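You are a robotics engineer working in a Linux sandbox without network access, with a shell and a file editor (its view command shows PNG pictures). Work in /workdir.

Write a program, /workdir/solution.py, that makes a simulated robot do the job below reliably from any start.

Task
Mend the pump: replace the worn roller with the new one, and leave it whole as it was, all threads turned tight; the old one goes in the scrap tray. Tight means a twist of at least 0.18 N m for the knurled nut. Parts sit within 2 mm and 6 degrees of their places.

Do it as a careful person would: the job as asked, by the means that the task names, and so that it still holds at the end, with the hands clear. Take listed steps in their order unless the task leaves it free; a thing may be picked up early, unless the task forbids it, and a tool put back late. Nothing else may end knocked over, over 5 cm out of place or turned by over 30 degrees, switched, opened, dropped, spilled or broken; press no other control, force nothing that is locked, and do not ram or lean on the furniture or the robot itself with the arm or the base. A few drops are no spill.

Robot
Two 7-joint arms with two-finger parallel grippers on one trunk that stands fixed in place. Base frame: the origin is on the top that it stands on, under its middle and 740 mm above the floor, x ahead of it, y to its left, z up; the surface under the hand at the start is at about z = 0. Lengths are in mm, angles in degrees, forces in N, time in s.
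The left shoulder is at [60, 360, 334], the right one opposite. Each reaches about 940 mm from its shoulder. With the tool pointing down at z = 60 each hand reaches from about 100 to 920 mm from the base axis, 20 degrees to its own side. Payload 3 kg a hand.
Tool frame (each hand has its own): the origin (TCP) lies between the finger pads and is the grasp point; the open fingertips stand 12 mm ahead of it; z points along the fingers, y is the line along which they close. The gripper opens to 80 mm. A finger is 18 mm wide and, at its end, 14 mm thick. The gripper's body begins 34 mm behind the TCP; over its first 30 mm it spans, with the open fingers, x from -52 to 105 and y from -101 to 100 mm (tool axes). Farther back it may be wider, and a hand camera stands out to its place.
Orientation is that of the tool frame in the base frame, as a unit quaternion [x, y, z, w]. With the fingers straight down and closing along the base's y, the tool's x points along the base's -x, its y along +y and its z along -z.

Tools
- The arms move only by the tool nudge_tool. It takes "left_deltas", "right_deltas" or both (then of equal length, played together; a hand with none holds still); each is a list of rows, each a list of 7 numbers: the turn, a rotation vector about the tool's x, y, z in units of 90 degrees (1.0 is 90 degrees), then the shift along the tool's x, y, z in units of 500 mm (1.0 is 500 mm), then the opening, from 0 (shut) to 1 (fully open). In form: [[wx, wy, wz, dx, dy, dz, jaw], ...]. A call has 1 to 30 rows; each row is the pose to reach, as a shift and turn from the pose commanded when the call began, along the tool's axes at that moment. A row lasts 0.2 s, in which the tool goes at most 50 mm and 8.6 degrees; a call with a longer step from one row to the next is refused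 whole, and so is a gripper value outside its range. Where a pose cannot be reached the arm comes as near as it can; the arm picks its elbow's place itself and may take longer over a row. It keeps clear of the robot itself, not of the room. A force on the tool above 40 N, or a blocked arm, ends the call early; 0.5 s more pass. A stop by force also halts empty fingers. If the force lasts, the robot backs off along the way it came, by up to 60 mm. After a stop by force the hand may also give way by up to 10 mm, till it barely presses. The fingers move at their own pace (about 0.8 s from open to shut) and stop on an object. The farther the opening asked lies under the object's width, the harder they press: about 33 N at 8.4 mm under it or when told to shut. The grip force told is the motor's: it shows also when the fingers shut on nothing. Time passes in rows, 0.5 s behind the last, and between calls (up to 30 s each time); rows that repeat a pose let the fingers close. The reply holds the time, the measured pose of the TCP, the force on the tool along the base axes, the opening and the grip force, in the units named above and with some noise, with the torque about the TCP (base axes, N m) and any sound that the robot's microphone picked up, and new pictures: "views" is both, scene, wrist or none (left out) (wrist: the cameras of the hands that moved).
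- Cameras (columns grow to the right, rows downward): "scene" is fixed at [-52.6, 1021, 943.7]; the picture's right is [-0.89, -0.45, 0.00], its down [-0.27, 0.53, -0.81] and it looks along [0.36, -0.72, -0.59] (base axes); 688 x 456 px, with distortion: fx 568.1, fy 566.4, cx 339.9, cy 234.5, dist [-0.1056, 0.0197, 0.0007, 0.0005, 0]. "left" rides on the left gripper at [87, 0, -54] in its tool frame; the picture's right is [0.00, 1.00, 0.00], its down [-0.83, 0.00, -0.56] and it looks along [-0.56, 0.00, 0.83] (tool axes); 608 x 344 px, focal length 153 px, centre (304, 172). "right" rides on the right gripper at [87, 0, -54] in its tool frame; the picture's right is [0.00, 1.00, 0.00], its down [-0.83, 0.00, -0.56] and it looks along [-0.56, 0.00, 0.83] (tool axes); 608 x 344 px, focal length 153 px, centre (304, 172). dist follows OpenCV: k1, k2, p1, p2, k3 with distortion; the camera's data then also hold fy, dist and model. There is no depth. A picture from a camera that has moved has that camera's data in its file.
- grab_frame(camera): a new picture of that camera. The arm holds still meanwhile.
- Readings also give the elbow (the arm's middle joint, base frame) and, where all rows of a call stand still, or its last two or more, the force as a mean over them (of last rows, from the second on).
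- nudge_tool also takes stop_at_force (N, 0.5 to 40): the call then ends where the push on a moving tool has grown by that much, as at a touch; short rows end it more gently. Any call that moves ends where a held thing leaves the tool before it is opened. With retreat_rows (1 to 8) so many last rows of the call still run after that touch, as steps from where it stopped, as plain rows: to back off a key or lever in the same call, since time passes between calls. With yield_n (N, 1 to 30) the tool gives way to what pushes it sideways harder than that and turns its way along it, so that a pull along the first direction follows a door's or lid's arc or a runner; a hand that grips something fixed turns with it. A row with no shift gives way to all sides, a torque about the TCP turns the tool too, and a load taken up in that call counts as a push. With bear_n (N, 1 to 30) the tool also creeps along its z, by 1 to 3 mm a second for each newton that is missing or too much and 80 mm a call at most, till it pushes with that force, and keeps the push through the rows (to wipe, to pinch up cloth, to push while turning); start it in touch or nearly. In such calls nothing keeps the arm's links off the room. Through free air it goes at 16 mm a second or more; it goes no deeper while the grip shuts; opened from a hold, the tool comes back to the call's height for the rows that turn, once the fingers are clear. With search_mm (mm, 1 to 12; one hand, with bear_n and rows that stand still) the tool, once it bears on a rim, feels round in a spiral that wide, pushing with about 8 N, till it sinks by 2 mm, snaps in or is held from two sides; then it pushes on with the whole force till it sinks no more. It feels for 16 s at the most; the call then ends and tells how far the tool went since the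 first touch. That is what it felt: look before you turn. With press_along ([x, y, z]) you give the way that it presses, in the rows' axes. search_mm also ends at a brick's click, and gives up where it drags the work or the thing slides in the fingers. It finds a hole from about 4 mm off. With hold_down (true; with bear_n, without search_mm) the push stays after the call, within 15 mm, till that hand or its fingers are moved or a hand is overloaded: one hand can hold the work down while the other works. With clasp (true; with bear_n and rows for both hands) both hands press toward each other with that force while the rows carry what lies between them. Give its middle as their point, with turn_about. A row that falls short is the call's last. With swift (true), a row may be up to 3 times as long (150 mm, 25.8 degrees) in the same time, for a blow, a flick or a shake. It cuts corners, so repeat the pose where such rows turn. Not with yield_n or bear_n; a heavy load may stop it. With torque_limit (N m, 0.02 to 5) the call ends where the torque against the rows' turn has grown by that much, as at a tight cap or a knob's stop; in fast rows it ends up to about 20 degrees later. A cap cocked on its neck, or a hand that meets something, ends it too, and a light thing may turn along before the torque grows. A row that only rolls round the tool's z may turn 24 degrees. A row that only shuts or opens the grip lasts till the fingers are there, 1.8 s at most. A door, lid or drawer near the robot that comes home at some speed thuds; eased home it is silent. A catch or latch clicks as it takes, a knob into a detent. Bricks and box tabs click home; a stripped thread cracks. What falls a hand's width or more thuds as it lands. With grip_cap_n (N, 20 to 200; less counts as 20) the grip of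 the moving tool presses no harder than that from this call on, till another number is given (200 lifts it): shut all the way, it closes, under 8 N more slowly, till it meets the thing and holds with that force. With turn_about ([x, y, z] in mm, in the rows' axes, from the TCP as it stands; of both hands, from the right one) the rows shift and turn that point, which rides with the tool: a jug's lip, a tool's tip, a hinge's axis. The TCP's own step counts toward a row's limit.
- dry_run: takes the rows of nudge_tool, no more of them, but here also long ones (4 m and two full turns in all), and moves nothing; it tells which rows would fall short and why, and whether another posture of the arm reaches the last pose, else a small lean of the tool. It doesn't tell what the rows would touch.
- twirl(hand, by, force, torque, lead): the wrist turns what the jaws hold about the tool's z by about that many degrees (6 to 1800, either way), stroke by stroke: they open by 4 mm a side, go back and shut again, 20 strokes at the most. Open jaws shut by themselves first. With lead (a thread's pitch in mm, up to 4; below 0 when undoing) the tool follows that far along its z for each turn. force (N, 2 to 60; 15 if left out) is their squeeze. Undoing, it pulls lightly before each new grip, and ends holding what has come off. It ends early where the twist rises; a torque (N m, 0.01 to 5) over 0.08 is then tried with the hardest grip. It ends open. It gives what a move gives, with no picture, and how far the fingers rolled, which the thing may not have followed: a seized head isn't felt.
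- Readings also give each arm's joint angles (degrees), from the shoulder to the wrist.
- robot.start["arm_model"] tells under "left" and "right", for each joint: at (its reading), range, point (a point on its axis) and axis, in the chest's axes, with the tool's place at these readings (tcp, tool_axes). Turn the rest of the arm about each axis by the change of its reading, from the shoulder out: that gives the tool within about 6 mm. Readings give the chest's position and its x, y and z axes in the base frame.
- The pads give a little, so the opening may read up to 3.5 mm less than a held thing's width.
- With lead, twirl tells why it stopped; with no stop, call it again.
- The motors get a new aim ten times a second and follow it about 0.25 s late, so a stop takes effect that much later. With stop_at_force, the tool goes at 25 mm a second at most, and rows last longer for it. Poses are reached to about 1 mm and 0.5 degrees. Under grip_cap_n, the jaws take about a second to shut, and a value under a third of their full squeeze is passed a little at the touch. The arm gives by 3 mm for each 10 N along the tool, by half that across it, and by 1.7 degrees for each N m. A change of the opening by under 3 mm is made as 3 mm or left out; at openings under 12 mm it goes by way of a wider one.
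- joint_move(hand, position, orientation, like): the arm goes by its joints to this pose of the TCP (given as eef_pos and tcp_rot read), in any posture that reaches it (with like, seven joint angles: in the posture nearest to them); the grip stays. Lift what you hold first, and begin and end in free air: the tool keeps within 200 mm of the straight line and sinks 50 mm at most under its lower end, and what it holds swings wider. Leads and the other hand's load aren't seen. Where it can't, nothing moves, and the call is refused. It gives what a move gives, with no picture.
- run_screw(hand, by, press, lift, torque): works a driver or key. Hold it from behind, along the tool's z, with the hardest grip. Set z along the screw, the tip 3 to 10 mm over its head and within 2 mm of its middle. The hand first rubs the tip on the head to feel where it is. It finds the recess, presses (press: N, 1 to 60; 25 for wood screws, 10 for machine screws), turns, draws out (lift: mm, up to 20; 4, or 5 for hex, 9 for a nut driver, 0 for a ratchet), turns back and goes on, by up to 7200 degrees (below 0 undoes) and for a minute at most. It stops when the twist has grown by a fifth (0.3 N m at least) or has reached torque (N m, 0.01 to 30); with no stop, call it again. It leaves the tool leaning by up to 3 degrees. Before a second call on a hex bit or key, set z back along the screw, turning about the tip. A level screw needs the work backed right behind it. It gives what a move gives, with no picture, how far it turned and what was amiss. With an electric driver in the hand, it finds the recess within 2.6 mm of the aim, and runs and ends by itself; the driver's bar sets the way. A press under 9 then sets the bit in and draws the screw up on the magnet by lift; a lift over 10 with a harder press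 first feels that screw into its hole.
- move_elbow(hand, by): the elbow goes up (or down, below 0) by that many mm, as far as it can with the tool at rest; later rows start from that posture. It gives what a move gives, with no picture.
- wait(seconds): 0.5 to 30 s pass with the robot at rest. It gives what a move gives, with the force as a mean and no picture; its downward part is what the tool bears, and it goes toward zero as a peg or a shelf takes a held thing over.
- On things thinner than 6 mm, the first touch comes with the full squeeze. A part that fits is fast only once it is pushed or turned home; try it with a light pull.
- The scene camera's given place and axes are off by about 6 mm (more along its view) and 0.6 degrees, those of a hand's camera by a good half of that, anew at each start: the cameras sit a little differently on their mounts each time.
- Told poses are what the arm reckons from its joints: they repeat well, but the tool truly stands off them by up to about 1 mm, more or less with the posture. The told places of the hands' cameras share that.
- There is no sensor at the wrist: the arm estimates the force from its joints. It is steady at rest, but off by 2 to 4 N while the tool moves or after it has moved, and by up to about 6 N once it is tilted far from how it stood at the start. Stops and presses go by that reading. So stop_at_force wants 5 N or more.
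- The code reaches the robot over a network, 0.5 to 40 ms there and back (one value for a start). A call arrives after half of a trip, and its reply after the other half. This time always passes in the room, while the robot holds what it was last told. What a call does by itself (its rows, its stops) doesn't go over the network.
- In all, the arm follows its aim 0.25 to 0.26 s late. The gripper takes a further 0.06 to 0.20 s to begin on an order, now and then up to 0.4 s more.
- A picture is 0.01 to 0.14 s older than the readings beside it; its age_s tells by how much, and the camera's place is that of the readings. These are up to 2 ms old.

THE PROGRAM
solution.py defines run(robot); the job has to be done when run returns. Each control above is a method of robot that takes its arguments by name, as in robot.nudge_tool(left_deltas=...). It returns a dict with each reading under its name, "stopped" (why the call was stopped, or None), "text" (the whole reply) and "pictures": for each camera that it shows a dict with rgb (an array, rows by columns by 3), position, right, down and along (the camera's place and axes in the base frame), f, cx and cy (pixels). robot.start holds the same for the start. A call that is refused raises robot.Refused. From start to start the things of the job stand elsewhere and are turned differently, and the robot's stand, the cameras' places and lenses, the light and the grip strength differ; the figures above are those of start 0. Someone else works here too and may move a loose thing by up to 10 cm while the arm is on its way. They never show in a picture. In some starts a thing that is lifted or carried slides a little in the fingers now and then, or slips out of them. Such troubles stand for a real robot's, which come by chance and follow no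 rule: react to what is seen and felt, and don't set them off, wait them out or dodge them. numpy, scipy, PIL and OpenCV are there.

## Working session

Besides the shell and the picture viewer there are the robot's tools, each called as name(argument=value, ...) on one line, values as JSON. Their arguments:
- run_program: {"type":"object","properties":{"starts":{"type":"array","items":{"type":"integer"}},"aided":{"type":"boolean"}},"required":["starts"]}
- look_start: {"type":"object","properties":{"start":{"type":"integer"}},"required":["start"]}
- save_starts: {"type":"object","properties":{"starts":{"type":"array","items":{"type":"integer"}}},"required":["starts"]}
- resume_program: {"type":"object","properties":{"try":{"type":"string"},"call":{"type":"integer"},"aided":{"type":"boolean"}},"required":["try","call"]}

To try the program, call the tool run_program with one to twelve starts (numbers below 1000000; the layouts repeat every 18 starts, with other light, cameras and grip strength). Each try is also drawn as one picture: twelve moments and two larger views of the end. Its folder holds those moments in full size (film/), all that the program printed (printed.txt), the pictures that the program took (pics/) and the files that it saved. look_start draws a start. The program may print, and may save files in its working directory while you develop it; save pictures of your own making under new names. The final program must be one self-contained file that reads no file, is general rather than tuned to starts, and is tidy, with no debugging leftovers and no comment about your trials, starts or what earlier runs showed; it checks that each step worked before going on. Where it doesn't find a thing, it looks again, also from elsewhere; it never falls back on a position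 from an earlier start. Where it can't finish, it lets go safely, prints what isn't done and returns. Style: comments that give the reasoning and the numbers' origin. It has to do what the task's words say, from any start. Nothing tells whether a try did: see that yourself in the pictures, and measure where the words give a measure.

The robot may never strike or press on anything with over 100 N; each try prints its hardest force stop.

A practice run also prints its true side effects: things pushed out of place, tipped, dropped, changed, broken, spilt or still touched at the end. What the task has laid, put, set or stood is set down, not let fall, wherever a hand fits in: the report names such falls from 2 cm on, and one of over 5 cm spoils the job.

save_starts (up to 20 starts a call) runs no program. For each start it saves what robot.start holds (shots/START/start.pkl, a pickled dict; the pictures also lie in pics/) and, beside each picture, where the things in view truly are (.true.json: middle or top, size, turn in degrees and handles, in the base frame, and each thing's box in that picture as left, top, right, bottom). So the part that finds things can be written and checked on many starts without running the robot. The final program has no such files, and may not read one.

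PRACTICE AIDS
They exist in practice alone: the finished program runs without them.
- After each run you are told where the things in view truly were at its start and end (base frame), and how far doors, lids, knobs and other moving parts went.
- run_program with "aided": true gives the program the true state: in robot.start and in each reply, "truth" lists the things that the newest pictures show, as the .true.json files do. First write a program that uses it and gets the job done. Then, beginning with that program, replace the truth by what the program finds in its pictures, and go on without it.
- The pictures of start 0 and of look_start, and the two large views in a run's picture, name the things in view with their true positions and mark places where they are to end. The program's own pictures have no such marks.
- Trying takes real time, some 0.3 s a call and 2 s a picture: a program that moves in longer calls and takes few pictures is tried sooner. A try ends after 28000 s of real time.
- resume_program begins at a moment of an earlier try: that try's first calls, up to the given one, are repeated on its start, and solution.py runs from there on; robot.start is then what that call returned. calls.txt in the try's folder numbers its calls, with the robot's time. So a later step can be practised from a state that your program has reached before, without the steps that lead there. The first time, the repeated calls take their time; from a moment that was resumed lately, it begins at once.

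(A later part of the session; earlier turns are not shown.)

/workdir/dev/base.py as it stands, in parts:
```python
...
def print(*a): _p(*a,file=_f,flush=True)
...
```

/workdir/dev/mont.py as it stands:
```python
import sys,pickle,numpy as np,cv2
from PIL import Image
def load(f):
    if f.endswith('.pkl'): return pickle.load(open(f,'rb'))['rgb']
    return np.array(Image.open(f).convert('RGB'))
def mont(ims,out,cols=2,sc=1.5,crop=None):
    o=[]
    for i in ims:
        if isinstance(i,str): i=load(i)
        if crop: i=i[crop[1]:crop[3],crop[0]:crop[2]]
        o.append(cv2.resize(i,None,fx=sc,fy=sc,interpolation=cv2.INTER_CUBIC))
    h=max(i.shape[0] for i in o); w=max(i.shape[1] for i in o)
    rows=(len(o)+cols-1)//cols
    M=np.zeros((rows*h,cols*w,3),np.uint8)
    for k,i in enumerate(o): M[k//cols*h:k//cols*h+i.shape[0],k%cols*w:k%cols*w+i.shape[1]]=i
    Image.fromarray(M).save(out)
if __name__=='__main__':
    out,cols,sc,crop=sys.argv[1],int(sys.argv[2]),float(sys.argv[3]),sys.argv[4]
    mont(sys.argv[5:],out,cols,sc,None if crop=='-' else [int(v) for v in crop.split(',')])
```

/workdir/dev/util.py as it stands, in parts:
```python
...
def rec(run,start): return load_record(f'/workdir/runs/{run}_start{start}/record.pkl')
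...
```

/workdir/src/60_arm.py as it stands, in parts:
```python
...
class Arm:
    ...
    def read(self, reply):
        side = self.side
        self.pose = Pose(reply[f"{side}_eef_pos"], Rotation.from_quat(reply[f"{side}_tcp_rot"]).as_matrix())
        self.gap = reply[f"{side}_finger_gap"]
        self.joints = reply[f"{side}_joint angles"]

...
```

run_program(starts=[72,73,74,75,76,77,78,79,80,81,82,83], aided=true)

```text
start 72: the program ran to its end; ended at 952 s after 613 calls; force stops 0; side effects: none; picture: runs/019_start72/film.png
truly, at the start (base frame, mm): media pump middle [278.0, 132.0, 65.0], turned -38.0 degrees; roller middle [301.0, 129.0, 89.0], turned -38.0 degrees; roller middle [269.0, 154.0, 89.0], turned -38.0 degrees; roller middle [348.0, -120.0, 13.0], turned -138.0 degrees; roller plate middle [274.0, 127.0, 116.0], turned -38.0 degrees; bearing bridge middle [278.0, 132.0, 121.0], turned -38.0 degrees; knurled nut middle [226.0, 173.0, 126.0], turned -38.0 degrees; knurled nut middle [330.0, 91.0, 126.0], turned -38.0 degrees; scrap tray top [224.0, -209.0, 4.0], turned -9.0 degrees; leaflet middle [610.0, -41.0, 133.0], turned -109.0 degrees
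truly, at the end (base frame, mm): media pump middle [278.0, 132.0, 65.0], turned -38.0 degrees; roller middle [301.0, 129.0, 89.0], turned -38.0 degrees; roller middle [269.0, 154.0, 89.0], turned -38.0 degrees; roller middle [263.0, 113.0, 89.0], turned -149.0 degrees; roller plate middle [274.0, 128.0, 116.0], turned -38.0 degrees; bearing bridge middle [278.0, 132.0, 121.0], turned -38.0 degrees; knurled nut middle [226.0, 173.0, 126.0], turned 113.0 degrees; knurled nut middle [330.0, 91.0, 126.0], turned 92.0 degrees; worn roller middle [226.0, -206.0, 17.0], turned -46.0 degrees; scrap tray top [224.0, -209.0, 4.0], turned -9.0 degrees

start 73: the program ran to its end; ended at 946 s after 595 calls; force stops 0; side effects: none; picture: runs/019_start73/film.png
truly, at the start (base frame, mm): media pump middle [274.0, 240.0, 65.0], turned -72.0 degrees; roller middle [292.0, 224.0, 89.0], turned -72.0 degrees; roller middle [279.0, 264.0, 89.0], turned -72.0 degrees; roller middle [238.0, -125.0, 13.0], turned -54.0 degrees; roller plate middle [268.0, 238.0, 116.0], turned -72.0 degrees; bearing bridge middle [274.0, 240.0, 121.0], turned -72.0 degrees; knurled nut middle [254.0, 303.0, 126.0], turned -72.0 degrees; knurled nut middle [294.0, 177.0, 126.0], turned -72.0 degrees; worn roller middle [251.0, 233.0, 89.0], turned -72.0 degrees; scrap tray top [366.0, -33.0, 4.0], turned -6.0 degrees; leaflet middle [557.0, 266.0, 133.0], turned -77.0 degrees; scrap tray middle [366.0, -33.0, 15.0], turned -6.0 degrees
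truly, at the end (base frame, mm): media pump middle [274.0, 240.0, 65.0], turned -72.0 degrees; roller middle [252.0, 232.0, 89.0], turned 41.0 degrees; roller plate middle [268.0, 238.0, 116.0], turned -72.0 degrees; bearing bridge middle [274.0, 240.0, 121.0], turned -72.0 degrees; knurled nut middle [254.0, 303.0, 126.0], turned -16.0 degrees; knurled nut middle [294.0, 177.0, 126.0], turned 52.0 degrees; worn roller middle [366.0, -35.0, 17.0], turned -178.0 degrees; scrap tray top [366.0, -33.0, 4.0], turned -6.0 degrees

start 74: the program ran to its end; ended at 1047 s after 654 calls; force stops 0; side effects: none; picture: runs/019_start74/film.png
truly, at the start (base frame, mm): media pump middle [220.0, 139.0, 65.0], turned -47.0 degrees; roller middle [243.0, 132.0, 89.0], turned -47.0 degrees; roller middle [215.0, 163.0, 89.0], turned -47.0 degrees; roller middle [336.0, -82.0, 13.0], turned -139.0 degrees; roller plate middle [216.0, 135.0, 116.0], turned -47.0 degrees; bearing bridge middle [220.0, 139.0, 121.0], turned -47.0 degrees; knurled nut middle [175.0, 188.0, 126.0], turned -47.0 degrees; knurled nut middle [265.0, 91.0, 126.0], turned -47.0 degrees; worn roller middle [203.0, 123.0, 89.0], turned -47.0 degrees; scrap tray top [206.0, -158.0, 4.0], turned -60.0 degrees; leaflet middle [508.0, 152.0, 133.0], turned -78.0 degrees
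truly, at the end (base frame, mm): media pump middle [220.0, 139.0, 65.0], turned -47.0 degrees; roller middle [203.0, 122.0, 89.0], turned 174.0 degrees; roller plate middle [216.0, 134.0, 116.0], turned -47.0 degrees; bearing bridge middle [220.0, 139.0, 121.0], turned -47.0 degrees; knurled nut middle [175.0, 187.0, 126.0], turned 68.0 degrees; knurled nut middle [265.0, 91.0, 126.0], turned 143.0 degrees; worn roller middle [208.0, -156.0, 17.0], turned 137.0 degrees; scrap tray top [206.0, -158.0, 4.0], turned -60.0 degrees

start 75: the program ran to its end; ended at 507 s after 305 calls; force stops 0; side effects: none; picture: runs/019_start75/film.png
truly, at the start (base frame, mm): media pump middle [298.0, 104.0, 65.0], turned -87.0 degrees; roller middle [311.0, 84.0, 89.0], turned -87.0 degrees; roller middle [309.0, 125.0, 89.0], turned -87.0 degrees; roller middle [261.0, -236.0, 13.0], turned 52.0 degrees; roller plate middle [292.0, 103.0, 116.0], turned -87.0 degrees; bearing bridge middle [298.0, 104.0, 121.0], turned -87.0 degrees; knurled nut middle [295.0, 170.0, 126.0], turned -87.0 degrees; knurled nut middle [301.0, 38.0, 126.0], turned -87.0 degrees; worn roller middle [274.0, 103.0, 89.0], turned -87.0 degrees; scrap tray top [355.0, -183.0, 4.0], turned -80.0 degrees; leaflet middle [624.0, -57.0, 133.0], turned -83.0 degrees; scrap tray middle [355.0, -183.0, 15.0], turned -80.0 degrees
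truly, at the end (base frame, mm): media pump middle [298.0, 104.0, 65.0], turned -87.0 degrees; roller middle [311.0, 83.0, 89.0], turned -87.0 degrees; roller middle [309.0, 125.0, 89.0], turned -87.0 degrees; roller middle [261.0, -236.0, 13.0], turned 52.0 degrees; roller plate middle [456.0, 264.0, 14.0], turned -138.0 degrees; bearing bridge middle [299.0, -80.0, 12.0], turned -175.0 degrees; knurled nut middle [380.0, 300.0, 9.0], turned -162.0 degrees; knurled nut middle [439.0, -120.0, 9.0], turned -16.0 degrees; worn roller middle [352.0, -184.0, 17.0], turned 121.0 degrees; scrap tray top [355.0, -183.0, 4.0], turned -80.0 degrees
Stopped: the pump is nowhere to be seen. Not done: fit the new roller; fit the roller plate; fit the bridge; tighten the knurled nut 1; tighten the knurled nut 2.

start 76: the program ran to its end; ended at 932 s after 580 calls; force stops 0; side effects: none; picture: runs/019_start76/film.png
truly, at the start (base frame, mm): media pump middle [340.0, 327.0, 65.0], turned -58.0 degrees; roller middle [361.0, 316.0, 89.0], turned -58.0 degrees; roller middle [339.0, 351.0, 89.0], turned -58.0 degrees; roller middle [348.0, -77.0, 13.0], turned -86.0 degrees; roller plate middle [335.0, 324.0, 116.0], turned -58.0 degrees; bearing bridge middle [340.0, 327.0, 121.0], turned -58.0 degrees; knurled nut middle [305.0, 383.0, 126.0], turned -58.0 degrees; knurled nut middle [375.0, 271.0, 126.0], turned -58.0 degrees; worn roller middle [320.0, 314.0, 89.0], turned -58.0 degrees; scrap tray top [149.0, -32.0, 4.0], turned 91.0 degrees; leaflet middle [602.0, 127.0, 133.0], turned -94.0 degrees
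truly, at the end (base frame, mm): media pump middle [340.0, 327.0, 65.0], turned -58.0 degrees; roller middle [361.0, 315.0, 89.0], turned -58.0 degrees; roller middle [339.0, 351.0, 89.0], turned -58.0 degrees; roller middle [320.0, 314.0, 89.0], turned -123.0 degrees; roller plate middle [335.0, 324.0, 116.0], turned -59.0 degrees; bearing bridge middle [340.0, 327.0, 121.0], turned 122.0 degrees; knurled nut middle [305.0, 383.0, 126.0], turned 68.0 degrees; knurled nut middle [375.0, 271.0, 126.0], turned 69.0 degrees; worn roller middle [150.0, -32.0, 17.0], turned 50.0 degrees; scrap tray top [149.0, -32.0, 4.0], turned 91.0 degrees

start 77: the program ran to its end; ended at 952 s after 606 calls; force stops 0; side effects: none; picture: runs/019_start77/film.png
truly, at the start (base frame, mm): media pump middle [379.0, 148.0, 65.0], turned -76.0 degrees; roller middle [396.0, 131.0, 89.0], turned -76.0 degrees; roller middle [385.0, 171.0, 89.0], turned -76.0 degrees; roller middle [381.0, -20.0, 13.0], turned 64.0 degrees; roller plate middle [373.0, 146.0, 116.0], turned -76.0 degrees; bearing bridge middle [379.0, 148.0, 121.0], turned -76.0 degrees; knurled nut middle [363.0, 212.0, 126.0], turned -76.0 degrees; knurled nut middle [395.0, 84.0, 126.0], turned -76.0 degrees; worn roller middle [356.0, 142.0, 89.0], turned -76.0 degrees; scrap tray top [260.0, -197.0, 4.0], turned -145.0 degrees; leaflet middle [636.0, -9.0, 133.0], turned -92.0 degrees
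truly, at the end (base frame, mm): media pump middle [379.0, 148.0, 65.0], turned -76.0 degrees; roller middle [395.0, 131.0, 89.0], turned -76.0 degrees; roller middle [385.0, 171.0, 89.0], turned -76.0 degrees; roller middle [355.0, 143.0, 89.0], turned 169.0 degrees; roller plate middle [373.0, 147.0, 116.0], turned -76.0 degrees; bearing bridge middle [378.0, 148.0, 121.0], turned -76.0 degrees; knurled nut middle [362.0, 212.0, 126.0], turned 31.0 degrees; knurled nut middle [395.0, 84.0, 126.0], turned 69.0 degrees

start 78: the program ran to its end; ended at 933 s after 583 calls; force stops 0; side effects: none; picture: runs/019_start78/film.png
truly, at the start (base frame, mm): media pump middle [283.0, 170.0, 65.0], turned -32.0 degrees; roller middle [307.0, 169.0, 89.0], turned -32.0 degrees; roller middle [272.0, 191.0, 89.0], turned -32.0 degrees; roller middle [265.0, 6.0, 13.0], turned 132.0 degrees; roller plate middle [280.0, 165.0, 116.0], turned -32.0 degrees; bearing bridge middle [283.0, 170.0, 121.0], turned -32.0 degrees; knurled nut middle [227.0, 205.0, 126.0], turned -32.0 degrees; knurled nut middle [339.0, 135.0, 126.0], turned -32.0 degrees; worn roller middle [270.0, 149.0, 89.0], turned -32.0 degrees; scrap tray top [325.0, -133.0, 4.0], turned 173.0 degrees; leaflet middle [565.0, 182.0, 133.0], turned -102.0 degrees
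truly, at the end (base frame, mm): media pump middle [283.0, 169.0, 65.0], turned -32.0 degrees; roller middle [307.0, 168.0, 89.0], turned -32.0 degrees; roller middle [272.0, 190.0, 89.0], turned -32.0 degrees; roller middle [270.0, 149.0, 89.0], turned 128.0 degrees; roller plate middle [280.0, 164.0, 116.0], turned -33.0 degrees; bearing bridge middle [283.0, 170.0, 121.0], turned -32.0 degrees; knurled nut middle [227.0, 204.0, 126.0], turned 106.0 degrees; knurled nut middle [339.0, 134.0, 126.0], turned 103.0 degrees; worn roller middle [325.0, -135.0, 17.0], turned -5.0 degrees; scrap tray top [325.0, -133.0, 4.0], turned 173.0 degrees

start 79: the program ran to its end; ended at 910 s after 573 calls; force stops 0; side effects: none; picture: runs/019_start79/film.png
truly, at the start (base frame, mm): media pump middle [209.0, 55.0, 65.0], turned -94.0 degrees; roller middle [439.0, 191.0, 13.0], turned 145.0 degrees; roller plate middle [203.0, 55.0, 116.0], turned -94.0 degrees; bearing bridge middle [209.0, 55.0, 121.0], turned -94.0 degrees; knurled nut middle [213.0, 121.0, 126.0], turned -94.0 degrees; knurled nut middle [205.0, -11.0, 126.0], turned -94.0 degrees; worn roller middle [185.0, 56.0, 89.0], turned -94.0 degrees; scrap tray top [379.0, -40.0, 4.0], turned -34.0 degrees; leaflet middle [610.0, 147.0, 133.0], turned -90.0 degrees; scrap tray middle [379.0, -40.0, 15.0], turned -34.0 degrees
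truly, at the end (base frame, mm): media pump middle [209.0, 54.0, 65.0], turned -94.0 degrees; roller middle [220.0, 33.0, 89.0], turned -94.0 degrees; roller middle [222.0, 74.0, 89.0], turned -94.0 degrees; roller middle [185.0, 56.0, 89.0], turned -38.0 degrees; roller plate middle [203.0, 54.0, 116.0], turned -93.0 degrees; bearing bridge middle [208.0, 54.0, 121.0], turned -94.0 degrees; knurled nut middle [213.0, 120.0, 126.0], turned 158.0 degrees; knurled nut middle [205.0, -12.0, 126.0], turned 36.0 degrees; scrap tray top [379.0, -40.0, 4.0], turned -34.0 degrees

start 80: the program ran to its end; ended at 229 s after 143 calls; force stops 0; side effects: none; picture: runs/019_start80/film.png
truly, at the start (base frame, mm): media pump middle [357.0, 19.0, 65.0], turned -76.0 degrees; roller middle [215.0, -4.0, 13.0], turned 109.0 degrees; roller plate middle [351.0, 18.0, 116.0], turned -76.0 degrees; bearing bridge middle [357.0, 19.0, 121.0], turned -76.0 degrees; knurled nut middle [341.0, 83.0, 126.0], turned -76.0 degrees; knurled nut middle [372.0, -45.0, 126.0], turned -76.0 degrees; worn roller middle [333.0, 14.0, 89.0], turned -76.0 degrees; scrap tray top [350.0, -240.0, 4.0], turned -90.0 degrees; leaflet middle [605.0, -32.0, 133.0], turned -92.0 degrees
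truly, at the end (base frame, mm): media pump middle [357.0, 19.0, 65.0], turned -76.0 degrees; roller middle [373.0, 2.0, 89.0], turned -76.0 degrees; roller middle [215.0, -4.0, 13.0], turned 109.0 degrees; roller plate middle [351.0, 18.0, 116.0], turned -76.0 degrees; bearing bridge middle [357.0, 19.0, 121.0], turned -76.0 degrees; knurled nut middle [450.0, 165.0, 13.0], turned 39.0 degrees; knurled nut middle [372.0, -45.0, 126.0], turned -76.0 degrees; worn roller middle [333.0, 14.0, 89.0], turned -76.0 degrees; scrap tray top [350.0, -240.0, 4.0], turned -90.0 degrees
Stopped: there is no room for the hand round the knurled nut 1. Not done: take off the knurled nut 1; take off the knurled nut 2; take off the bridge; take off the roller plate; scrap the worn roller; fit the new roller; fit the roller plate; fit the bridge; tighten the knurled nut 1; tighten the knurled nut 2.

start 81: the program ran to its end; ended at 915 s after 596 calls; force stops 0; side effects: none; picture: runs/019_start81/film.png
truly, at the start (base frame, mm): media pump middle [157.0, -69.0, 65.0], turned -105.0 degrees; roller middle [403.0, 99.0, 13.0], turned 161.0 degrees; roller plate middle [151.0, -68.0, 116.0], turned -105.0 degrees; bearing bridge middle [157.0, -69.0, 121.0], turned -105.0 degrees; knurled nut middle [175.0, -6.0, 126.0], turned -105.0 degrees; knurled nut middle [140.0, -133.0, 126.0], turned -105.0 degrees; worn roller middle [134.0, -63.0, 89.0], turned -105.0 degrees; scrap tray top [393.0, 2.0, 4.0], turned 154.0 degrees; leaflet middle [603.0, 130.0, 133.0], turned -89.0 degrees
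truly, at the end (base frame, mm): media pump middle [157.0, -69.0, 65.0], turned -105.0 degrees; roller middle [163.0, -92.0, 89.0], turned -105.0 degrees; roller middle [174.0, -52.0, 89.0], turned -105.0 degrees; roller middle [134.0, -63.0, 89.0], turned 95.0 degrees; roller plate middle [161.0, -65.0, 116.0], turned 134.0 degrees; bearing bridge middle [157.0, -70.0, 121.0], turned -106.0 degrees; knurled nut middle [175.0, -5.0, 126.0], turned 24.0 degrees; knurled nut middle [140.0, -133.0, 126.0], turned -99.0 degrees

start 82: the program ran to its end; ended at 1009 s after 646 calls; force stops 1, the hardest at 40 N; side effects: none; picture: runs/019_start82/film.png
truly, at the start (base frame, mm): media pump middle [336.0, 194.0, 65.0], turned -88.0 degrees; roller middle [349.0, 173.0, 89.0], turned -88.0 degrees; roller middle [348.0, 215.0, 89.0], turned -88.0 degrees; roller middle [184.0, 199.0, 13.0], turned 45.0 degrees; roller plate middle [330.0, 193.0, 116.0], turned -88.0 degrees; bearing bridge middle [336.0, 194.0, 121.0], turned -88.0 degrees; knurled nut middle [334.0, 260.0, 126.0], turned -88.0 degrees; knurled nut middle [338.0, 128.0, 126.0], turned -88.0 degrees; worn roller middle [312.0, 193.0, 89.0], turned -88.0 degrees; scrap tray top [400.0, -40.0, 4.0], turned -90.0 degrees; leaflet middle [587.0, 185.0, 133.0], turned -86.0 degrees; scrap tray middle [400.0, -40.0, 15.0], turned -90.0 degrees
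truly, at the end (base frame, mm): media pump middle [336.0, 193.0, 65.0], turned -88.0 degrees; roller middle [312.0, 192.0, 89.0], turned -112.0 degrees; roller plate middle [331.0, 193.0, 116.0], turned -88.0 degrees; bearing bridge middle [337.0, 194.0, 121.0], turned -89.0 degrees; knurled nut middle [335.0, 259.0, 126.0], turned 2.0 degrees; knurled nut middle [338.0, 127.0, 126.0], turned 60.0 degrees; worn roller middle [398.0, -41.0, 17.0], turned 102.0 degrees; scrap tray top [400.0, -40.0, 4.0], turned -90.0 degrees

start 83: the program ran to its end; ended at 931 s after 583 calls; force stops 0; side effects: none; picture: runs/019_start83/film.png
truly, at the start (base frame, mm): media pump middle [255.0, 75.0, 65.0], turned -115.0 degrees; roller middle [257.0, 51.0, 89.0], turned -115.0 degrees; roller middle [275.0, 89.0, 89.0], turned -115.0 degrees; roller middle [253.0, -124.0, 13.0], turned -140.0 degrees; roller plate middle [250.0, 78.0, 116.0], turned -115.0 degrees; bearing bridge middle [255.0, 75.0, 121.0], turned -115.0 degrees; knurled nut middle [283.0, 135.0, 126.0], turned -115.0 degrees; knurled nut middle [227.0, 16.0, 126.0], turned -115.0 degrees; worn roller middle [233.0, 86.0, 89.0], turned -115.0 degrees; scrap tray top [400.0, -190.0, 4.0], turned -90.0 degrees; leaflet middle [567.0, 119.0, 133.0], turned -70.0 degrees
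truly, at the end (base frame, mm): media pump middle [256.0, 75.0, 65.0], turned -115.0 degrees; roller middle [258.0, 51.0, 89.0], turned -115.0 degrees; roller middle [276.0, 88.0, 89.0], turned -116.0 degrees; roller middle [234.0, 85.0, 89.0], turned -31.0 degrees; roller plate middle [251.0, 78.0, 116.0], turned -115.0 degrees; knurled nut middle [284.0, 134.0, 126.0], turned 14.0 degrees; knurled nut middle [228.0, 15.0, 126.0], turned 29.0 degrees; worn roller middle [398.0, -191.0, 17.0], turned 102.0 degrees; scrap tray top [400.0, -190.0, 4.0], turned -90.0 degrees
```

```bash
cd /workdir; dev/lg 019 75 278 305 210
```

```text
278 457.8 = follow pump view278 ([295.1 109.4 1.9 y-86.9 t0.1] 0.86)
278 457.8 = follow scrap tray view278 ([353.9 -177.8 0.0 y100.3 t0.0] 0.71)
279 458.9 . l 2 [294.1 110.3 214.5] y-1.9 t0.2 F [-0.1 -0.2 -2. ] Tz -0.15 g 79.9/0 q [0 164 0 45] 
280 461.0 . joint l 0 [294.7 109.3 214.6] y-62.0 t0.3 F [-0.1 -0.2 -1. ] Tz -0.04 g 79.9/0 q [46 1 164 0 -15] 
281 462.1 . l 3 [295.5 109.4 172.3] y-61.8 t0.2 F [0.1 1.3 -1. ] Tz -0.02 g 79.9/0 q [0 166 1 -16] 
282 462.1 = follow pump view282 ([296.2 108.4 2.7 y-86.9 t0.3] 0.41)
282 462.1 = search pump view282 False [295.1 109.4 1.9 y-86.9 t0.1] 277,64,3/t0:0.25 305,115,4/t0:0.27
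282 462.1 = follow scrap tray view282 ([362.3 -181.5 0.0 y100.1 t0.0] 0.80)
283 464.1 . l 2 [295.1 109.3 214.9] y-61.8 t0.4 F [0.7 1. -2.2] Tz -0.23 g 79.9/0 q [1 164 1 -16] 
284 466.2 . joint l 0 [294.9 109.1 215.4] y-122.0 t0.2 F [0. 1. -1.3] Tz -0.23 g 79.9/0 q [47 0 164 0 -75] 
285 467.3 . l 3 [295.3 109.9 171.5] y-121.8 t0.0 F [1. 1.1 0. ] Tz 0.12 g 79.9/0 q [0 166 0 -75] 
286 467.3 = follow pump view286 ([292.7 108.8 0.9 y-86.0 t0.2] 0.19)
286 467.3 = search pump view286 True [305.4 101.8 2.2 y-86.7 t0.4] 534,13,0/t0:0.26 305,102,2/t0:0.91
287 469.2 . l 2 [295. 109.9 215.3] y-121.8 t0.0 F [1.2 -0.1 -3.1] Tz -0.29 g 79.9/0 q [0 164 0 -75] 
288 471.3 . joint l 0 [304.9 101.4 215. ] y-181.5 t0.2 F [-0.5 -0.3 -0.9] Tz -0.13 g 79.9/0 q [47 0 162 0 -135] 
289 472.4 . l 3 [305.8 102.2 172. ] y-181.5 t0.2 F [-1.1 -0.3 -0.2] Tz -0.20 g 79.9/0 q [-1 164 0 -135] 
290 472.4 = follow pump view290 ([305.9 99.8 6.9 y-86.1 t0.7] 0.36)
290 472.4 = search pump view290 True [300.9 95.9 1.8 y-86.8 t0.4] 354,17,3/t0:0.19 301,96,2/t0:0.90 232,534,0/t0:0.24
290 472.4 = follow scrap tray view290 ([361.9 -184.4 0.0 y99.1 t0.0] 0.32)
290 472.4 = search scrap tray view290 True [359.0 -195.1 0.0 y99.4 t0.0] 359,-195,0/t0:0.67
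290 472.4 find pump
291 475.6 . l 5 [305.4 102.1 330.2] y-181.5 t0.1 F [0.4 -0.2 -1.2] Tz -0.24 g 79.9/0 q [-1 152 0 -135] 
292 479.9 . joint l 0 [419.9 200. 330.3] y0.0 t33.8 F [-0.2 -2.1 0.8] Tz -0.11 g 79.9/0 q [34 -15 124 9 17] 
293 479.9 = follow pump view293 ([299.2 93.3 1.4 y-90.1 t0.4] 0.31)
293 479.9 = search pump view293 False [300.9 95.9 1.8 y-86.8 t0.4] 319,3,-0/t0:0.27
293 479.9 = follow scrap tray view293 ([355.8 -178.1 0.0 y100.4 t0.0] 0.68)
293 479.9 = follow pump view293 ([299.2 93.3 1.4 y-90.1 t0.4] 0.31)
293 479.9 = search pump view293 False [300.9 95.9 1.8 y-86.8 t0.4] 319,3,-0/t0:0.27
294 483.6 . joint l 0 [419.7 -129.5 329.9] y0.0 t33.8 F [0. -1. -0.4] Tz -0.11 g 79.9/0 q [31 18 83 17 47] 
295 483.6 = follow pump view295 ([296.7 104.0 -0.2 y-87.4 t0.6] 0.51)
295 483.6 = search pump view295 False [300.9 95.9 1.8 y-86.8 t0.4] 319,-94,-1/t0:0.29
295 483.6 = follow scrap tray view295 ([353.4 -176.2 0.0 y99.7 t0.0] 1.00)
295 483.6 = follow pump view295 ([296.7 104.0 -0.2 y-87.4 t0.6] 0.51)
295 483.6 = search pump view295 False [300.9 95.9 1.8 y-86.8 t0.4] 319,-94,-1/t0:0.29
296 486.9 . joint l 0 [330.1 40.5 329.7] y0.0 t34.1 F [1.5 -2.3 -0.6] Tz -0.23 g 79.9/0 q [69 -28 126 18 36] 
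297 486.9 = follow pump view297 ([296.2 96.0 2.2 y-86.9 t0.5] 0.43)
297 486.9 = search pump view297 False [300.9 95.9 1.8 y-86.8 t0.4] 555,-1,0/t0:0.35
297 486.9 = follow scrap tray view297 ([353.3 -176.1 0.0 y100.0 t0.0] 0.80)
297 486.9 = follow pump view297 ([296.2 96.0 2.2 y-86.9 t0.5] 0.43)
297 486.9 = search pump view297 False [300.9 95.9 1.8 y-86.8 t0.4] 555,-1,0/t0:0.35
298 491.7 . joint l 0 [430.3 419.6 330. ] y0.2 t33.8 F [0. -1.6 0. ] Tz -0.23 g 79.9/0 q [-15 8 126 -3 -7] 
299 491.7 = follow pump view299 ([300.2 96.1 2.0 y-89.1 t0.4] 0.36)
299 491.7 = search pump view299 False [300.9 95.9 1.8 y-86.8 t0.4] 320,59,-0/t0:0.32 331,122,1/t0:0.41
299 491.7 = follow scrap tray view299 ([355.5 -175.3 0.0 y99.5 t0.0] 0.71)
299 491.7 = follow pump view299 ([300.2 96.1 2.0 y-89.1 t0.4] 0.36)
299 491.7 = search pump view299 False [300.9 95.9 1.8 y-86.8 t0.4] 320,59,-0/t0:0.32 331,122,1/t0:0.41
300 496.1 . joint l 0 [299.5 -250.5 330.1] y-0.1 t33.8 F [0.4 -0.9 -0.6] Tz 0.02 g 79.9/0 q [45 20 77 20 60] 
301 496.1 = follow pump view301 ([295.4 90.9 2.3 y-86.4 t0.4] 0.45)
301 496.1 = search pump view301 False [300.9 95.9 1.8 y-86.8 t0.4] 292,-124,-0/t0:0.30
301 496.1 = follow scrap tray view301 ([352.2 -175.9 0.0 y99.7 t0.0] 0.99)
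301 496.1 = follow pump view301 ([295.4 90.9 2.3 y-86.4 t0.4] 0.45)
301 496.1 = search pump view301 False [300.9 95.9 1.8 y-86.8 t0.4] 292,-124,-0/t0:0.30
301 496.1 !! Trouble the pump is nowhere to be seen
301 496.1 withdraw
302 498.2 . l 2 [300.2 -250.6 330. ] y-0.1 t33.8 F [0.2 -0.5 -0.4] Tz -0.03 g 79.9/0 q [20 77 20 60] 
303 501.4 . joint l 0 [503.3 235.9 379.8] y-60.5 t0.2 F [-0.1 -0.1 -1.4] Tz -0.02 g 79.9/0 q [15 1 130 0 -45] 
304 503.6 . joint l 0 [426. 638.2 380.2] y-7.8 t0.1 F [0.8 -0.8 -0.2] Tz -0.09 g 79.9/0 q [-38 1 130 0 -45] 
305 506.5 . joint l 0 [61. 819.8 380.1] y44.8 t0.1 F [0.9 0.2 -0.7] Tz -0.17 g 79.9/0 q [-86 -4 130 -1 -44] 
305 506.5 END cpu 19
```

```bash
cd /workdir && dev/lg 019 80 112 140 200; for s in 72 73 74 75 76 77 78 79 80 81 82 83; do echo "== $s"; grep -E '!!|REFUSED|leant|blocked|above 40|over 40' runs/019_start$s/log.txt | sed -E 's/ +/ /g' | cut -c1-230; done
```

```text
112 178.1 . l 6 [399.3 220. 180.2] y-97.6 t0.3 F [-0.4 -1.2 -1.4] Tz -0.22 g 24.6/40 q [3 162 2 -76] 
113 178.1 = measure_hold view113 knurled nut 1 grip-point [-0.8 -0.2 -0.8] axis [0.6 -0.2 -57.3] yaw -89.9 0.71
113 178.1 lay_down knurled nut 1 [400.3 220.7 16.2 y82.6 t179.4]
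114 179.2 . l 2 [401.2 220.4 180.2] y-97.5 t1.0 F [-1.3 -1.6 -0.1] Tz -0.21 g 24.6/41 q [4 161 0 -75] 
115 182.0 . l 16 stop=8.0 [400.6 220.3 118.7] y-97.2 t0.8 F [-0.1 -0.2 1.6] Tz 0.01 g 0.0/29 q [4 162 -1 -74] heard: thud | stopped in row 7: the held thing left the tool; the commanded pose is now th
115 182.0 !! Lost the knurled nut 1 slipped out of the fingers
115 182.0 recover knurled nut 1
116 183.3 . l 2 [400.8 220.2 119. ] y-97.2 t0.8 F [0. 0.1 1.3] Tz -0.06 g 41.9/0 q [4 162 -1 -74] 
117 186.8 . wait r 0 seco=3 [-223.8 -721.9 379.9] y-83.2 t0.3 F [2.9 -1.3 -0.5] Tz 0.05 g 80.0/0 q [-4 130 -1 -44] 
118 188.2 . l 4 [400.1 220.7 179.3] y-97.2 t0.8 F [1.6 -1.4 -1.2] Tz -0.24 g 41.9/0 q [4 161 0 -75] 
119 188.2 = follow pump view119 ([356.2 18.2 1.1 y-76.4 t0.3] 0.87)
119 188.2 = search knurled nut 1 view119 True [387.9 237.9 0.0 y0.0 t0.0] 388,238,0/t0:0.74 386,245,7/t54:0.61 391,246,13/t90:0.54 387,236,18/t180:0.59
119 188.2 put_by knurled nut 1
119 188.2 bring knurled nut 1 [340.6 83. 117.7]
119 188.2 pick_up knurled nut 1 [340.6 83. 117.7]
120 190.0 . l 2 [400.1 220.6 179.1] y-97.2 t0.8 F [1.6 -1.2 -1.2] Tz -0.24 g 41.9/0 q [4 161 0 -75] 
120 190.0 approach knurled nut 1 [387.9 237.9 57.0 y105.0 t180.0]
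121 190.9 . l 2 [400.2 220.8 215.4] y-97.2 t0.7 F [1.6 -0.1 -0.7] Tz -0.24 g 41.9/0 q [3 160 1 -75] 
122 192.1 . joint l 0 [387.5 237.7 215.1] y-75.0 t0.3 F [1.9 -1.8 0.3] Tz -0.07 g 41.9/0 q [20 0 163 0 -55] 
123 193.2 . l 3 [387.8 237.7 179.7] y-74.9 t0.2 F [1.4 -0.6 1.3] Tz -0.09 g 41.9/0 q [0 164 0 -55] 
124 193.2 = follow knurled nut 1 view124 ([388.1 237.7 0.0 y0.0 t0.0] 0.75)
124 193.2 = search knurled nut 1 view124 False [388.1 237.7 0.0 y0.0 t0.0] 388,238,0/t0:0.75 380,236,7/t54:0.59 389,247,13/t90:0.63 390,234,18/t180:0.56 33,37,0/t0:0.20 43,42,7/t54:0.21 39,40,13/t90:0
125 200.4 . l 13 stop=8.0 [388.2 238.1 56.8] y-74.9 t0.2 F [0.1 -1. 0.8] Tz -0.15 g 41.9/0 q [0 164 1 -55] 
126 200.4 = follow knurled nut 1 view126 ([388.1 237.7 0.0 y0.0 t0.0] 0.00)
126 200.4 = search knurled nut 1 view126 False [388.1 237.7 0.0 y0.0 t0.0] 
127 202.0 . l 2 [388.3 238. 57.1] y-74.9 t0.2 F [0. -1.1 0.8] Tz -0.14 g 41.9/0 q [0 164 1 -55] 
127 202.0 approach knurled nut 1 [388.1 237.7 57.0 y105.0 t180.0]
128 203.7 . l 6 [388. 237.6 180.4] y-75.2 t0.3 F [0.2 -0.5 -1.8] Tz -0.24 g 41.9/0 q [1 164 0 -55] 
129 203.7 = follow knurled nut 1 view129 ([388.1 237.7 0.0 y0.0 t0.0] 0.00)
129 203.7 = search knurled nut 1 view129 True [447.0 177.6 12.5 y-172.8 t90.0] 449,166,0/t0:0.82 457,168,7/t54:0.89 447,178,13/t90:0.89 451,162,18/t180:0.75 395,-2,64/t0:0.51 402,-2,71/t54:0.65 403,-6
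130 205.8 . l 2 [387.9 237.5 180.1] y-75.3 t0.3 F [0.1 -0.2 -1.7] Tz -0.24 g 41.9/0 q [1 164 0 -55] 
130 205.8 approach knurled nut 1 [448.1 168.7 57.0 y-172.8 t180.0]
131 206.7 . l 2 [387.6 237.7 215. ] y-75.3 t0.3 F [0.2 0.2 -0.8] Tz -0.16 g 41.9/0 q [1 163 0 -55] 
132 209.5 . joint l 0 [447.6 168.7 214.6] y7.3 t0.3 F [-0.4 1.5 0.6] Tz -0.16 g 41.9/0 q [24 2 148 1 33] 
133 210.6 . l 3 [448.7 168.4 180.6] y7.2 t0.4 F [-0.6 -1.3 0.6] Tz -0.04 g 41.9/0 q [3 150 0 33] 
134 210.6 = follow knurled nut 1 view134 ([445.8 177.2 12.5 y-163.9 t90.0] 0.54)
134 210.6 = search knurled nut 1 view134 True [447.5 167.7 0.0 y0.0 t0.0] 448,168,0/t0:0.74 442,171,7/t54:0.55 439,162,13/t90:0.73 451,167,18/t180:0.59 380,52,64/t0:0.28 388,60,71/t54:0.40 375,64,77/t
135 213.3 . l 2 [448.7 168.4 180.7] y7.2 t0.4 F [-0.4 -1.2 0.8] Tz -0.05 g 41.9/0 q [3 150 0 33] 
135 213.3 approach knurled nut 1 [447.5 167.7 57.0 y30.0 t180.0]
136 214.2 . l 2 [448.1 168.6 214.8] y7.3 t0.4 F [1.5 -0.9 -1.3] Tz -0.07 g 41.9/0 q [3 149 1 33] 
137 218.6 . joint l 0 [448. 168. 214.7] y-149.9 t0.2 F [0.9 0.2 -0.1] Tz -0.07 g 41.9/0 q [27 0 148 0 -124] 
138 219.8 . l 3 [447. 167.3 180.3] y-150.2 t0.1 F [1.4 -0.7 0.3] Tz -0.10 g 41.9/0 q [0 150 0 -124] 
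139 219.8 = follow scrap tray view139 ([347.7 -244.8 0.0 y90.2 t0.0] 0.78)
139 219.8 = follow knurled nut 1 view139 ([447.1 168.0 0.0 y0.0 t0.0] 0.69)
139 219.8 = search knurled nut 1 view139 True [454.8 158.0 12.5 y38.6 t90.0] 447,168,0/t0:0.69 451,173,7/t54:0.55 455,158,13/t90:0.92 445,166,18/t180:0.55 558,-347,0/t0:0.39 553,-344,7/t54:0.36 547,-3
139 219.8 !! Trouble there is no room for the hand round the knurled nut 1
139 219.8 withdraw
140 222.7 . l 2 [447. 167.3 180.4] y-150.2 t0.1 F [1.5 -0.9 0.2] Tz -0.11 g 53.9/0 q [0 150 0 -124] 
== 72
== 73
== 74
== 75
301 496.1 !! Trouble the pump is nowhere to be seen
== 76
108 183.1 !! Lost the knurled nut 1 slipped out of the fingers
335 548.6 !! Lost the bridge slipped out of the fingers
== 77
== 78
== 79
== 80
 99 155.2 !! Lost the knurled nut 1 slipped out of the fingers
115 182.0 !! Lost the knurled nut 1 slipped out of the fingers
139 219.8 !! Trouble there is no room for the hand round the knurled nut 1
== 81
233 371.8 !! Lost the roller plate slipped out of the fingers
== 82
== 83
```

```bash
cd /workdir && python3 - <<'E'
exec(open('/workdir/dev/util.py').read())
R=rec('019',80)
for i in range(92,142):
    n,k,r=R[i]
    if n=='grab_frame': print(i,r['time_s'] if 'time_s' in r else '',[(t['centre'],t['yaw'],t['tilt']) for t in r['truth'] if t['name']=='knurled nut' and t['centre'][2]<125])
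E
dev/lg 019 80 94 111 190; dev/lg 019 75 240 277 170 | grep -v "follow\|search"
```

```text
102  [([399.0, 219.0, 9.0], 48.0, 0)]
105  [([399.0, 219.0, 9.0], 48.0, 0)]
107  [([399.0, 219.0, 9.0], 48.0, 0)]
113  []
119  [([390.0, 235.0, 13.0], 36.0, 90)]
124  [([390.0, 235.0, 13.0], 36.0, 90)]
126  [([450.0, 165.0, 13.0], 39.0, 90)]
129  [([450.0, 165.0, 13.0], 39.0, 90)]
134  [([450.0, 165.0, 13.0], 39.0, 90)]
139  [([450.0, 165.0, 13.0], 39.0, 90)]
 94 147.5 . l 7 stop=8.0 [340.6 83.6 145.5] y-9.5 t0.2 F [1.2 0.4 -1.2] Tz -0.16 g 25.1/41 q [24 157 4 32] 
 95 148.7 . l 3 stop=15 [340.5 83.4 156.5] y-9.1 t0.3 F [1.4 -0.8 -1. ] Tz -0.26 g 25.1/41 q [24 157 5 32] 
 95 148.7 set_aside knurled nut 1 left [341.3 83.7 117.1]
 95 148.7 free_spot knurled nut 1 left [341.3 83.7 117.1] ()
 95 148.7 = free_spot [400.0 220.0 17.0 y82.6 t180.0]
 96 149.8 . l 2 [340.6 83.5 180.3] y-8.9 t0.3 F [1.2 0. -1.8] Tz -0.18 g 25.1/41 q [23 156 8 30] 
 97 150.7 . l 2 [340.1 83. 215.2] y-9.1 t0.2 F [0.6 -0.8 -2.2] Tz -0.17 g 25.1/41 q [22 155 9 29] 
 98 153.9 . joint l 0 [400.6 220. 215.1] y-97.1 t0.0 F [-0.3 -1.9 0.7] Tz -0.13 g 25.1/40 q [23 -1 160 -1 -74] 
 99 155.2 . l 3 [399.2 219.8 180.3] y-97.5 t0.2 F [0.1 -0.2 1.5] Tz -0.07 g 0.0/32 q [-1 161 0 -75] heard: thud | stopped in row 3: the held thing left the tool; the commanded pose is now th
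 99 155.2 !! Lost the knurled nut 1 slipped out of the fingers
 99 155.2 recover knurled nut 1
100 156.5 . l 2 [399.2 219.8 180.3] y-97.5 t0.2 F [0.1 -0.1 1.4] Tz -0.05 g 41.9/0 q [-1 161 0 -75] 
101 160.0 . wait r 0 seco=3 [-223.8 -721.9 379.9] y-83.2 t0.3 F [2.7 -0.8 0.4] Tz 0.02 g 80.0/0 q [-4 130 -1 -44] 
102 160.0 = follow pump view102 ([356.1 18.3 1.3 y-76.4 t0.4] 0.86)
102 160.0 = search knurled nut 1 view102 True [398.4 219.0 0.0 y0.0 t0.0] 398,219,0/t0:1.00 395,210,7/t54:0.80 403,229,13/t90:0.63 398,216,18/t180:0.61
102 160.0 put_by knurled nut 1
102 160.0 bring knurled nut 1 [340.7 83.2 117.9]
102 160.0 pick_up knurled nut 1 [340.7 83.2 117.9]
103 161.6 . l 2 [399.3 219.8 180.3] y-97.5 t0.2 F [0.1 -0.1 1.5] Tz -0.05 g 41.9/0 q [-1 161 0 -75] 
103 161.6 approach knurled nut 1 [398.4 219.0 57.0 y90.0 t180.0]
104 162.5 . l 2 [398.4 218.4 179.9] y-89.7 t0.2 F [1.3 0. 1.1] Tz 0.05 g 41.9/0 q [0 161 0 -67] 
105 162.5 = follow pump view105 ([356.1 18.1 0.8 y-76.6 t0.3] 0.86)
105 162.5 = follow knurled nut 1 view105 ([398.8 219.1 0.0 y0.0 t0.0] 1.00)
105 162.5 = search knurled nut 1 view105 False [398.8 219.1 0.0 y0.0 t0.0] 399,219,0/t0:1.00 400,210,7/t54:0.80 399,230,13/t90:0.66 399,217,18/t180:0.61 344,59,64/t0:0.30 347,50,71/t54:0.90 
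106 169.0 . l 13 stop=8.0 [399.1 220.3 57.4] y-90.3 t0.1 F [0.1 -1.7 0.9] Tz -0.18 g 41.9/0 q [0 161 0 -68] 
107 169.0 = follow knurled nut 1 view107 ([398.3 219.4 0.0 y0.0 t0.0] 1.00)
107 169.0 = search knurled nut 1 view107 False [398.3 219.4 0.0 y0.0 t0.0] 398,219,0/t0:1.00 396,211,7/t54:0.75 397,232,13/t90:0.69 398,215,18/t180:0.44 545,175,0/t0:0.25 537,176,7/t54:0.28 
107 169.0 close_on knurled nut 1 [398.3 219.4 17.0 y90.0 t180.0] 25
108 171.0 . l 2 [398.1 219.5 57.4] y-89.8 t0.3 F [0.5 -0.8 0.4] Tz -0.11 g 41.9/0 q [-1 161 -1 -66] 
109 173.3 . l 9 stop=8.0 [398.2 219.2 16.5] y-89.9 t0.4 F [0.4 0. 0.2] Tz -0.18 g 41.9/0 q [-1 159 -1 -66] 
110 174.7 . l 2 [398.3 219.5 16.4] y-89.9 t0.1 F [0.5 0.1 -0.3] Tz -0.05 g 24.6/41 q [1 159 -1 -67] 
110 174.7 = close_on True
111 176.2 . l 5 [398.1 219.5 46.3] y-89.9 t0.3 F [1.4 0.4 -2.1] Tz -0.30 g 24.6/41 q [1 160 -1 -67] 
111 176.2 set_aside knurled nut 1 left [340.7 83.2 117.9]
111 176.2 free_spot knurled nut 1 left [340.7 83.2 117.9] ()
111 176.2 = free_spot [400.0 220.1 16.4 y82.6 t179.9]
240 396.7 = lay_down True
240 396.7 scrap worn roller
240 396.7 bring worn roller [354.8 -181.7 0. ]
240 396.7 take_off worn roller [354.8 -181.7 0. ]
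241 397.7 . r 2 [459.1 259.4 56.6] y72.3 t0.3 F [-0.1 0.2 -0.8] Tz 0.06 g 34.8/0 q [2 76 -2 -14] 
241 397.7 approach pump [273.8 102.9 100.7 y2.8 t179.9]
242 399.4 . r 6 [460.4 259.1 179.9] y72.3 t0.3 F [0.2 0.7 -2.6] Tz -0.04 g 34.8/0 q [2 77 -2 -14] 
243 400.4 . r 2 [459.7 259.6 215.1] y72.3 t0.3 F [0.8 0. -1. ] Tz 0.13 g 34.8/0 q [3 75 -2 -14] 
244 403.5 . joint r 0 [273.6 102.7 215.3] y-177.1 t0.3 F [-1.4 0.2 -1.9] Tz 0.10 g 34.8/0 q [63 3 134 0 -117] 
245 404.6 . r 3 [273.9 103. 179.5] y-177.1 t0.3 F [-0.7 -0.2 0. ] Tz -0.05 g 34.8/0 q [3 135 -1 -117] 
246 404.6 close_on worn roller [274.0 102.8 100.8 y2.8 t179.9] 20.50
247 408.5 . r 16 stop=8.0 [274.6 103.4 101.4] y-177.2 t0.5 F [-1.9 0.8 -0.5] Tz -0.01 g 34.8/0 q [0 136 -1 -117] 
248 409.4 . r 2 [274.6 102.1 99.9] y-177.1 t0.2 F [-1.3 1.7 -0.8] Tz 0.03 g 34.8/0 q [0 136 0 -118] 
249 410.3 . r 2 [273.3 103.3 101.8] y-177.1 t0.2 F [-1.3 1.5 0.1] Tz -0.08 g 34.8/0 q [0 136 0 -118] 
250 411.3 . r 2 [274.1 102.4 100.1] y-177.4 t0.3 F [-1.6 0.4 0.6] Tz -0.07 g 34.8/0 q [0 135 -1 -117] 
251 412.6 . r 2 [274.1 102.8 100.2] y-177.4 t0.3 F [-2.3 2. 1.2] Tz -0.08 g 20.2/44 q [0 135 -1 -117] 
251 412.6 = close_on True
252 414.7 . r 8 stop=30 [274.5 102.4 135.9] y-177.4 t0.3 F [-0.8 -0.4 -1.7] Tz 0.03 g 20.2/44 q [1 136 -1 -117] 
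252 414.7 approach scrap tray [355.6 -181.8 28.5 y-148.9 t179.9]
253 415.9 . r 3 [274. 102.5 179.7] y-177.4 t0.3 F [-0.3 -0.6 0.7] Tz -0.07 g 20.2/43 q [1 135 -1 -117] 
254 416.9 . r 2 [273.9 102.3 215.8] y-177.3 t0.3 F [0.2 -0.4 -0.7] Tz 0.12 g 20.2/44 q [2 134 0 -117] 
255 420.3 . joint r 0 [355.3 -181.8 214.6] y31.4 t0.2 F [-1.4 -0.8 -0.2] Tz -0.09 g 20.2/43 q [29 2 164 1 -1] 
256 421.4 . r 3 [355.8 -181.7 180.5] y30.9 t0.2 F [-0.9 2.2 -0.7] Tz 0.11 g 20.2/42 q [3 165 2 -1] 
257 421.4 = measure_hold view257 worn roller grip-point [-2. -0.1 0.8] axis [0.4 0.2 -57.3] yaw -90.2 0.86
258 422.6 . r 2 [353.2 -183.9 179.5] y30.9 t0.2 F [-0.7 1.1 -0.3] Tz 0.04 g 20.2/43 q [3 166 2 -1] 
258 422.6 lay_down worn roller [352.5 -183.9 29.9 y-149.0 t179.6]
259 423.5 . r 2 [352.2 -183.9 180.4] y30.9 t0.2 F [-0.3 -0.4 -0.2] Tz 0.03 g 20.2/43 q [3 166 2 -1] 
260 429.7 . r 15 stop=8.0 [352. -184.9 39.3] y31.2 t0.8 F [-0.5 -0.2 0.6] Tz 0.07 g 20.2/43 q [1 164 -5 4] 
261 432.1 . r 13 stop=6 [352.2 -184. 28.3] y31.2 t0.5 F [-0.7 1.1 -0.7] Tz -0.10 g 20.2/43 q [1 163 -5 4] stopped in row 9: TOUCH
261 432.1 release worn roller
262 433.2 . r 2 [352.2 -184. 28.2] y31.2 t0.5 F [-1. 0.7 -0.6] Tz -0.08 g 35.1/0 q [1 163 -5 4] 
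263 434.5 . r 4 [352.1 -184.3 62.7] y31.2 t0.6 F [-1.5 -0.6 -1.3] Tz -0.18 g 35.1/0 q [5 165 -3 2] 
264 434.5 = lay_down True
264 434.5 install new roller
264 434.5 put_on new roller 0.00
264 434.5 bring new roller [274.5 104.7 73.6] 
264 434.5 pick_up new roller [274.5 104.7 73.6]
264 434.5 park
265 436.3 . r 6 [351.6 -184.7 180.5] y31.2 t0.6 F [-1.1 1.9 -0.3] Tz 0.04 g 35.1/0 q [6 166 4 -3] 
266 437.9 . r 5 [351.7 -184.1 329.5] y31.2 t0.6 F [-1.5 -0.3 0.6] Tz -0.07 g 35.1/0 q [5 154 4 -3] 
267 440.6 . joint r 0 [496.8 -504. 379.7] y26.9 t0.3 F [-0.7 1.8 -1.1] Tz 0.00 g 35.1/0 q [-19 0 130 0 -45] 
268 442.9 . joint r 0 [234.1 -785. 380.3] y-22.7 t0.3 F [-2.4 1.2 -1.3] Tz -0.05 g 35.1/0 q [-67 0 130 0 -45] 
269 445.0 . joint r 0 [-149.4 -768.7 379.6] y-71.8 t0.2 F [0.2 -0.3 0.3] Tz -0.02 g 35.1/0 q [-113 -4 130 -1 -44] 
270 447.7 . joint l 0 [69.8 819.5 379.9] y43.5 t0.1 F [0.9 0.4 -0.4] Tz -0.01 g 79.9/0 q [-88 -1 130 0 -45] 
271 449.6 . joint l 0 [388.9 680.6 379.8] y-0.6 t0.1 F [-0.6 0.9 -0.9] Tz -0.19 g 79.9/0 q [-45 0 130 0 -45] 
272 452.3 . joint l 0 [520. 359.9 379.4] y-44.9 t0.4 F [0.5 1.3 -1.1] Tz -0.20 g 79.9/0 q [0 0 130 0 -45] 
273 454.5 . joint l 0 [420.2 199.9 330.2] y-0.1 t34.0 F [1. 0.2 0. ] Tz -0.15 g 79.9/0 q [36 -17 124 9 18] 
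274 454.5 calibrate
275 456.4 . joint l 0 [296.1 109.5 260.9] y-1.8 t0.4 F [1.6 0.6 0.3] Tz -0.19 g 79.9/0 q [46 1 161 1 44] 
277 457.8 . l 4 [294.2 110. 171.4] y-1.9 t0.3 F [1. 0.6 -1.3] Tz 0.00 g 79.9/0 q [2 166 1 44] 
```

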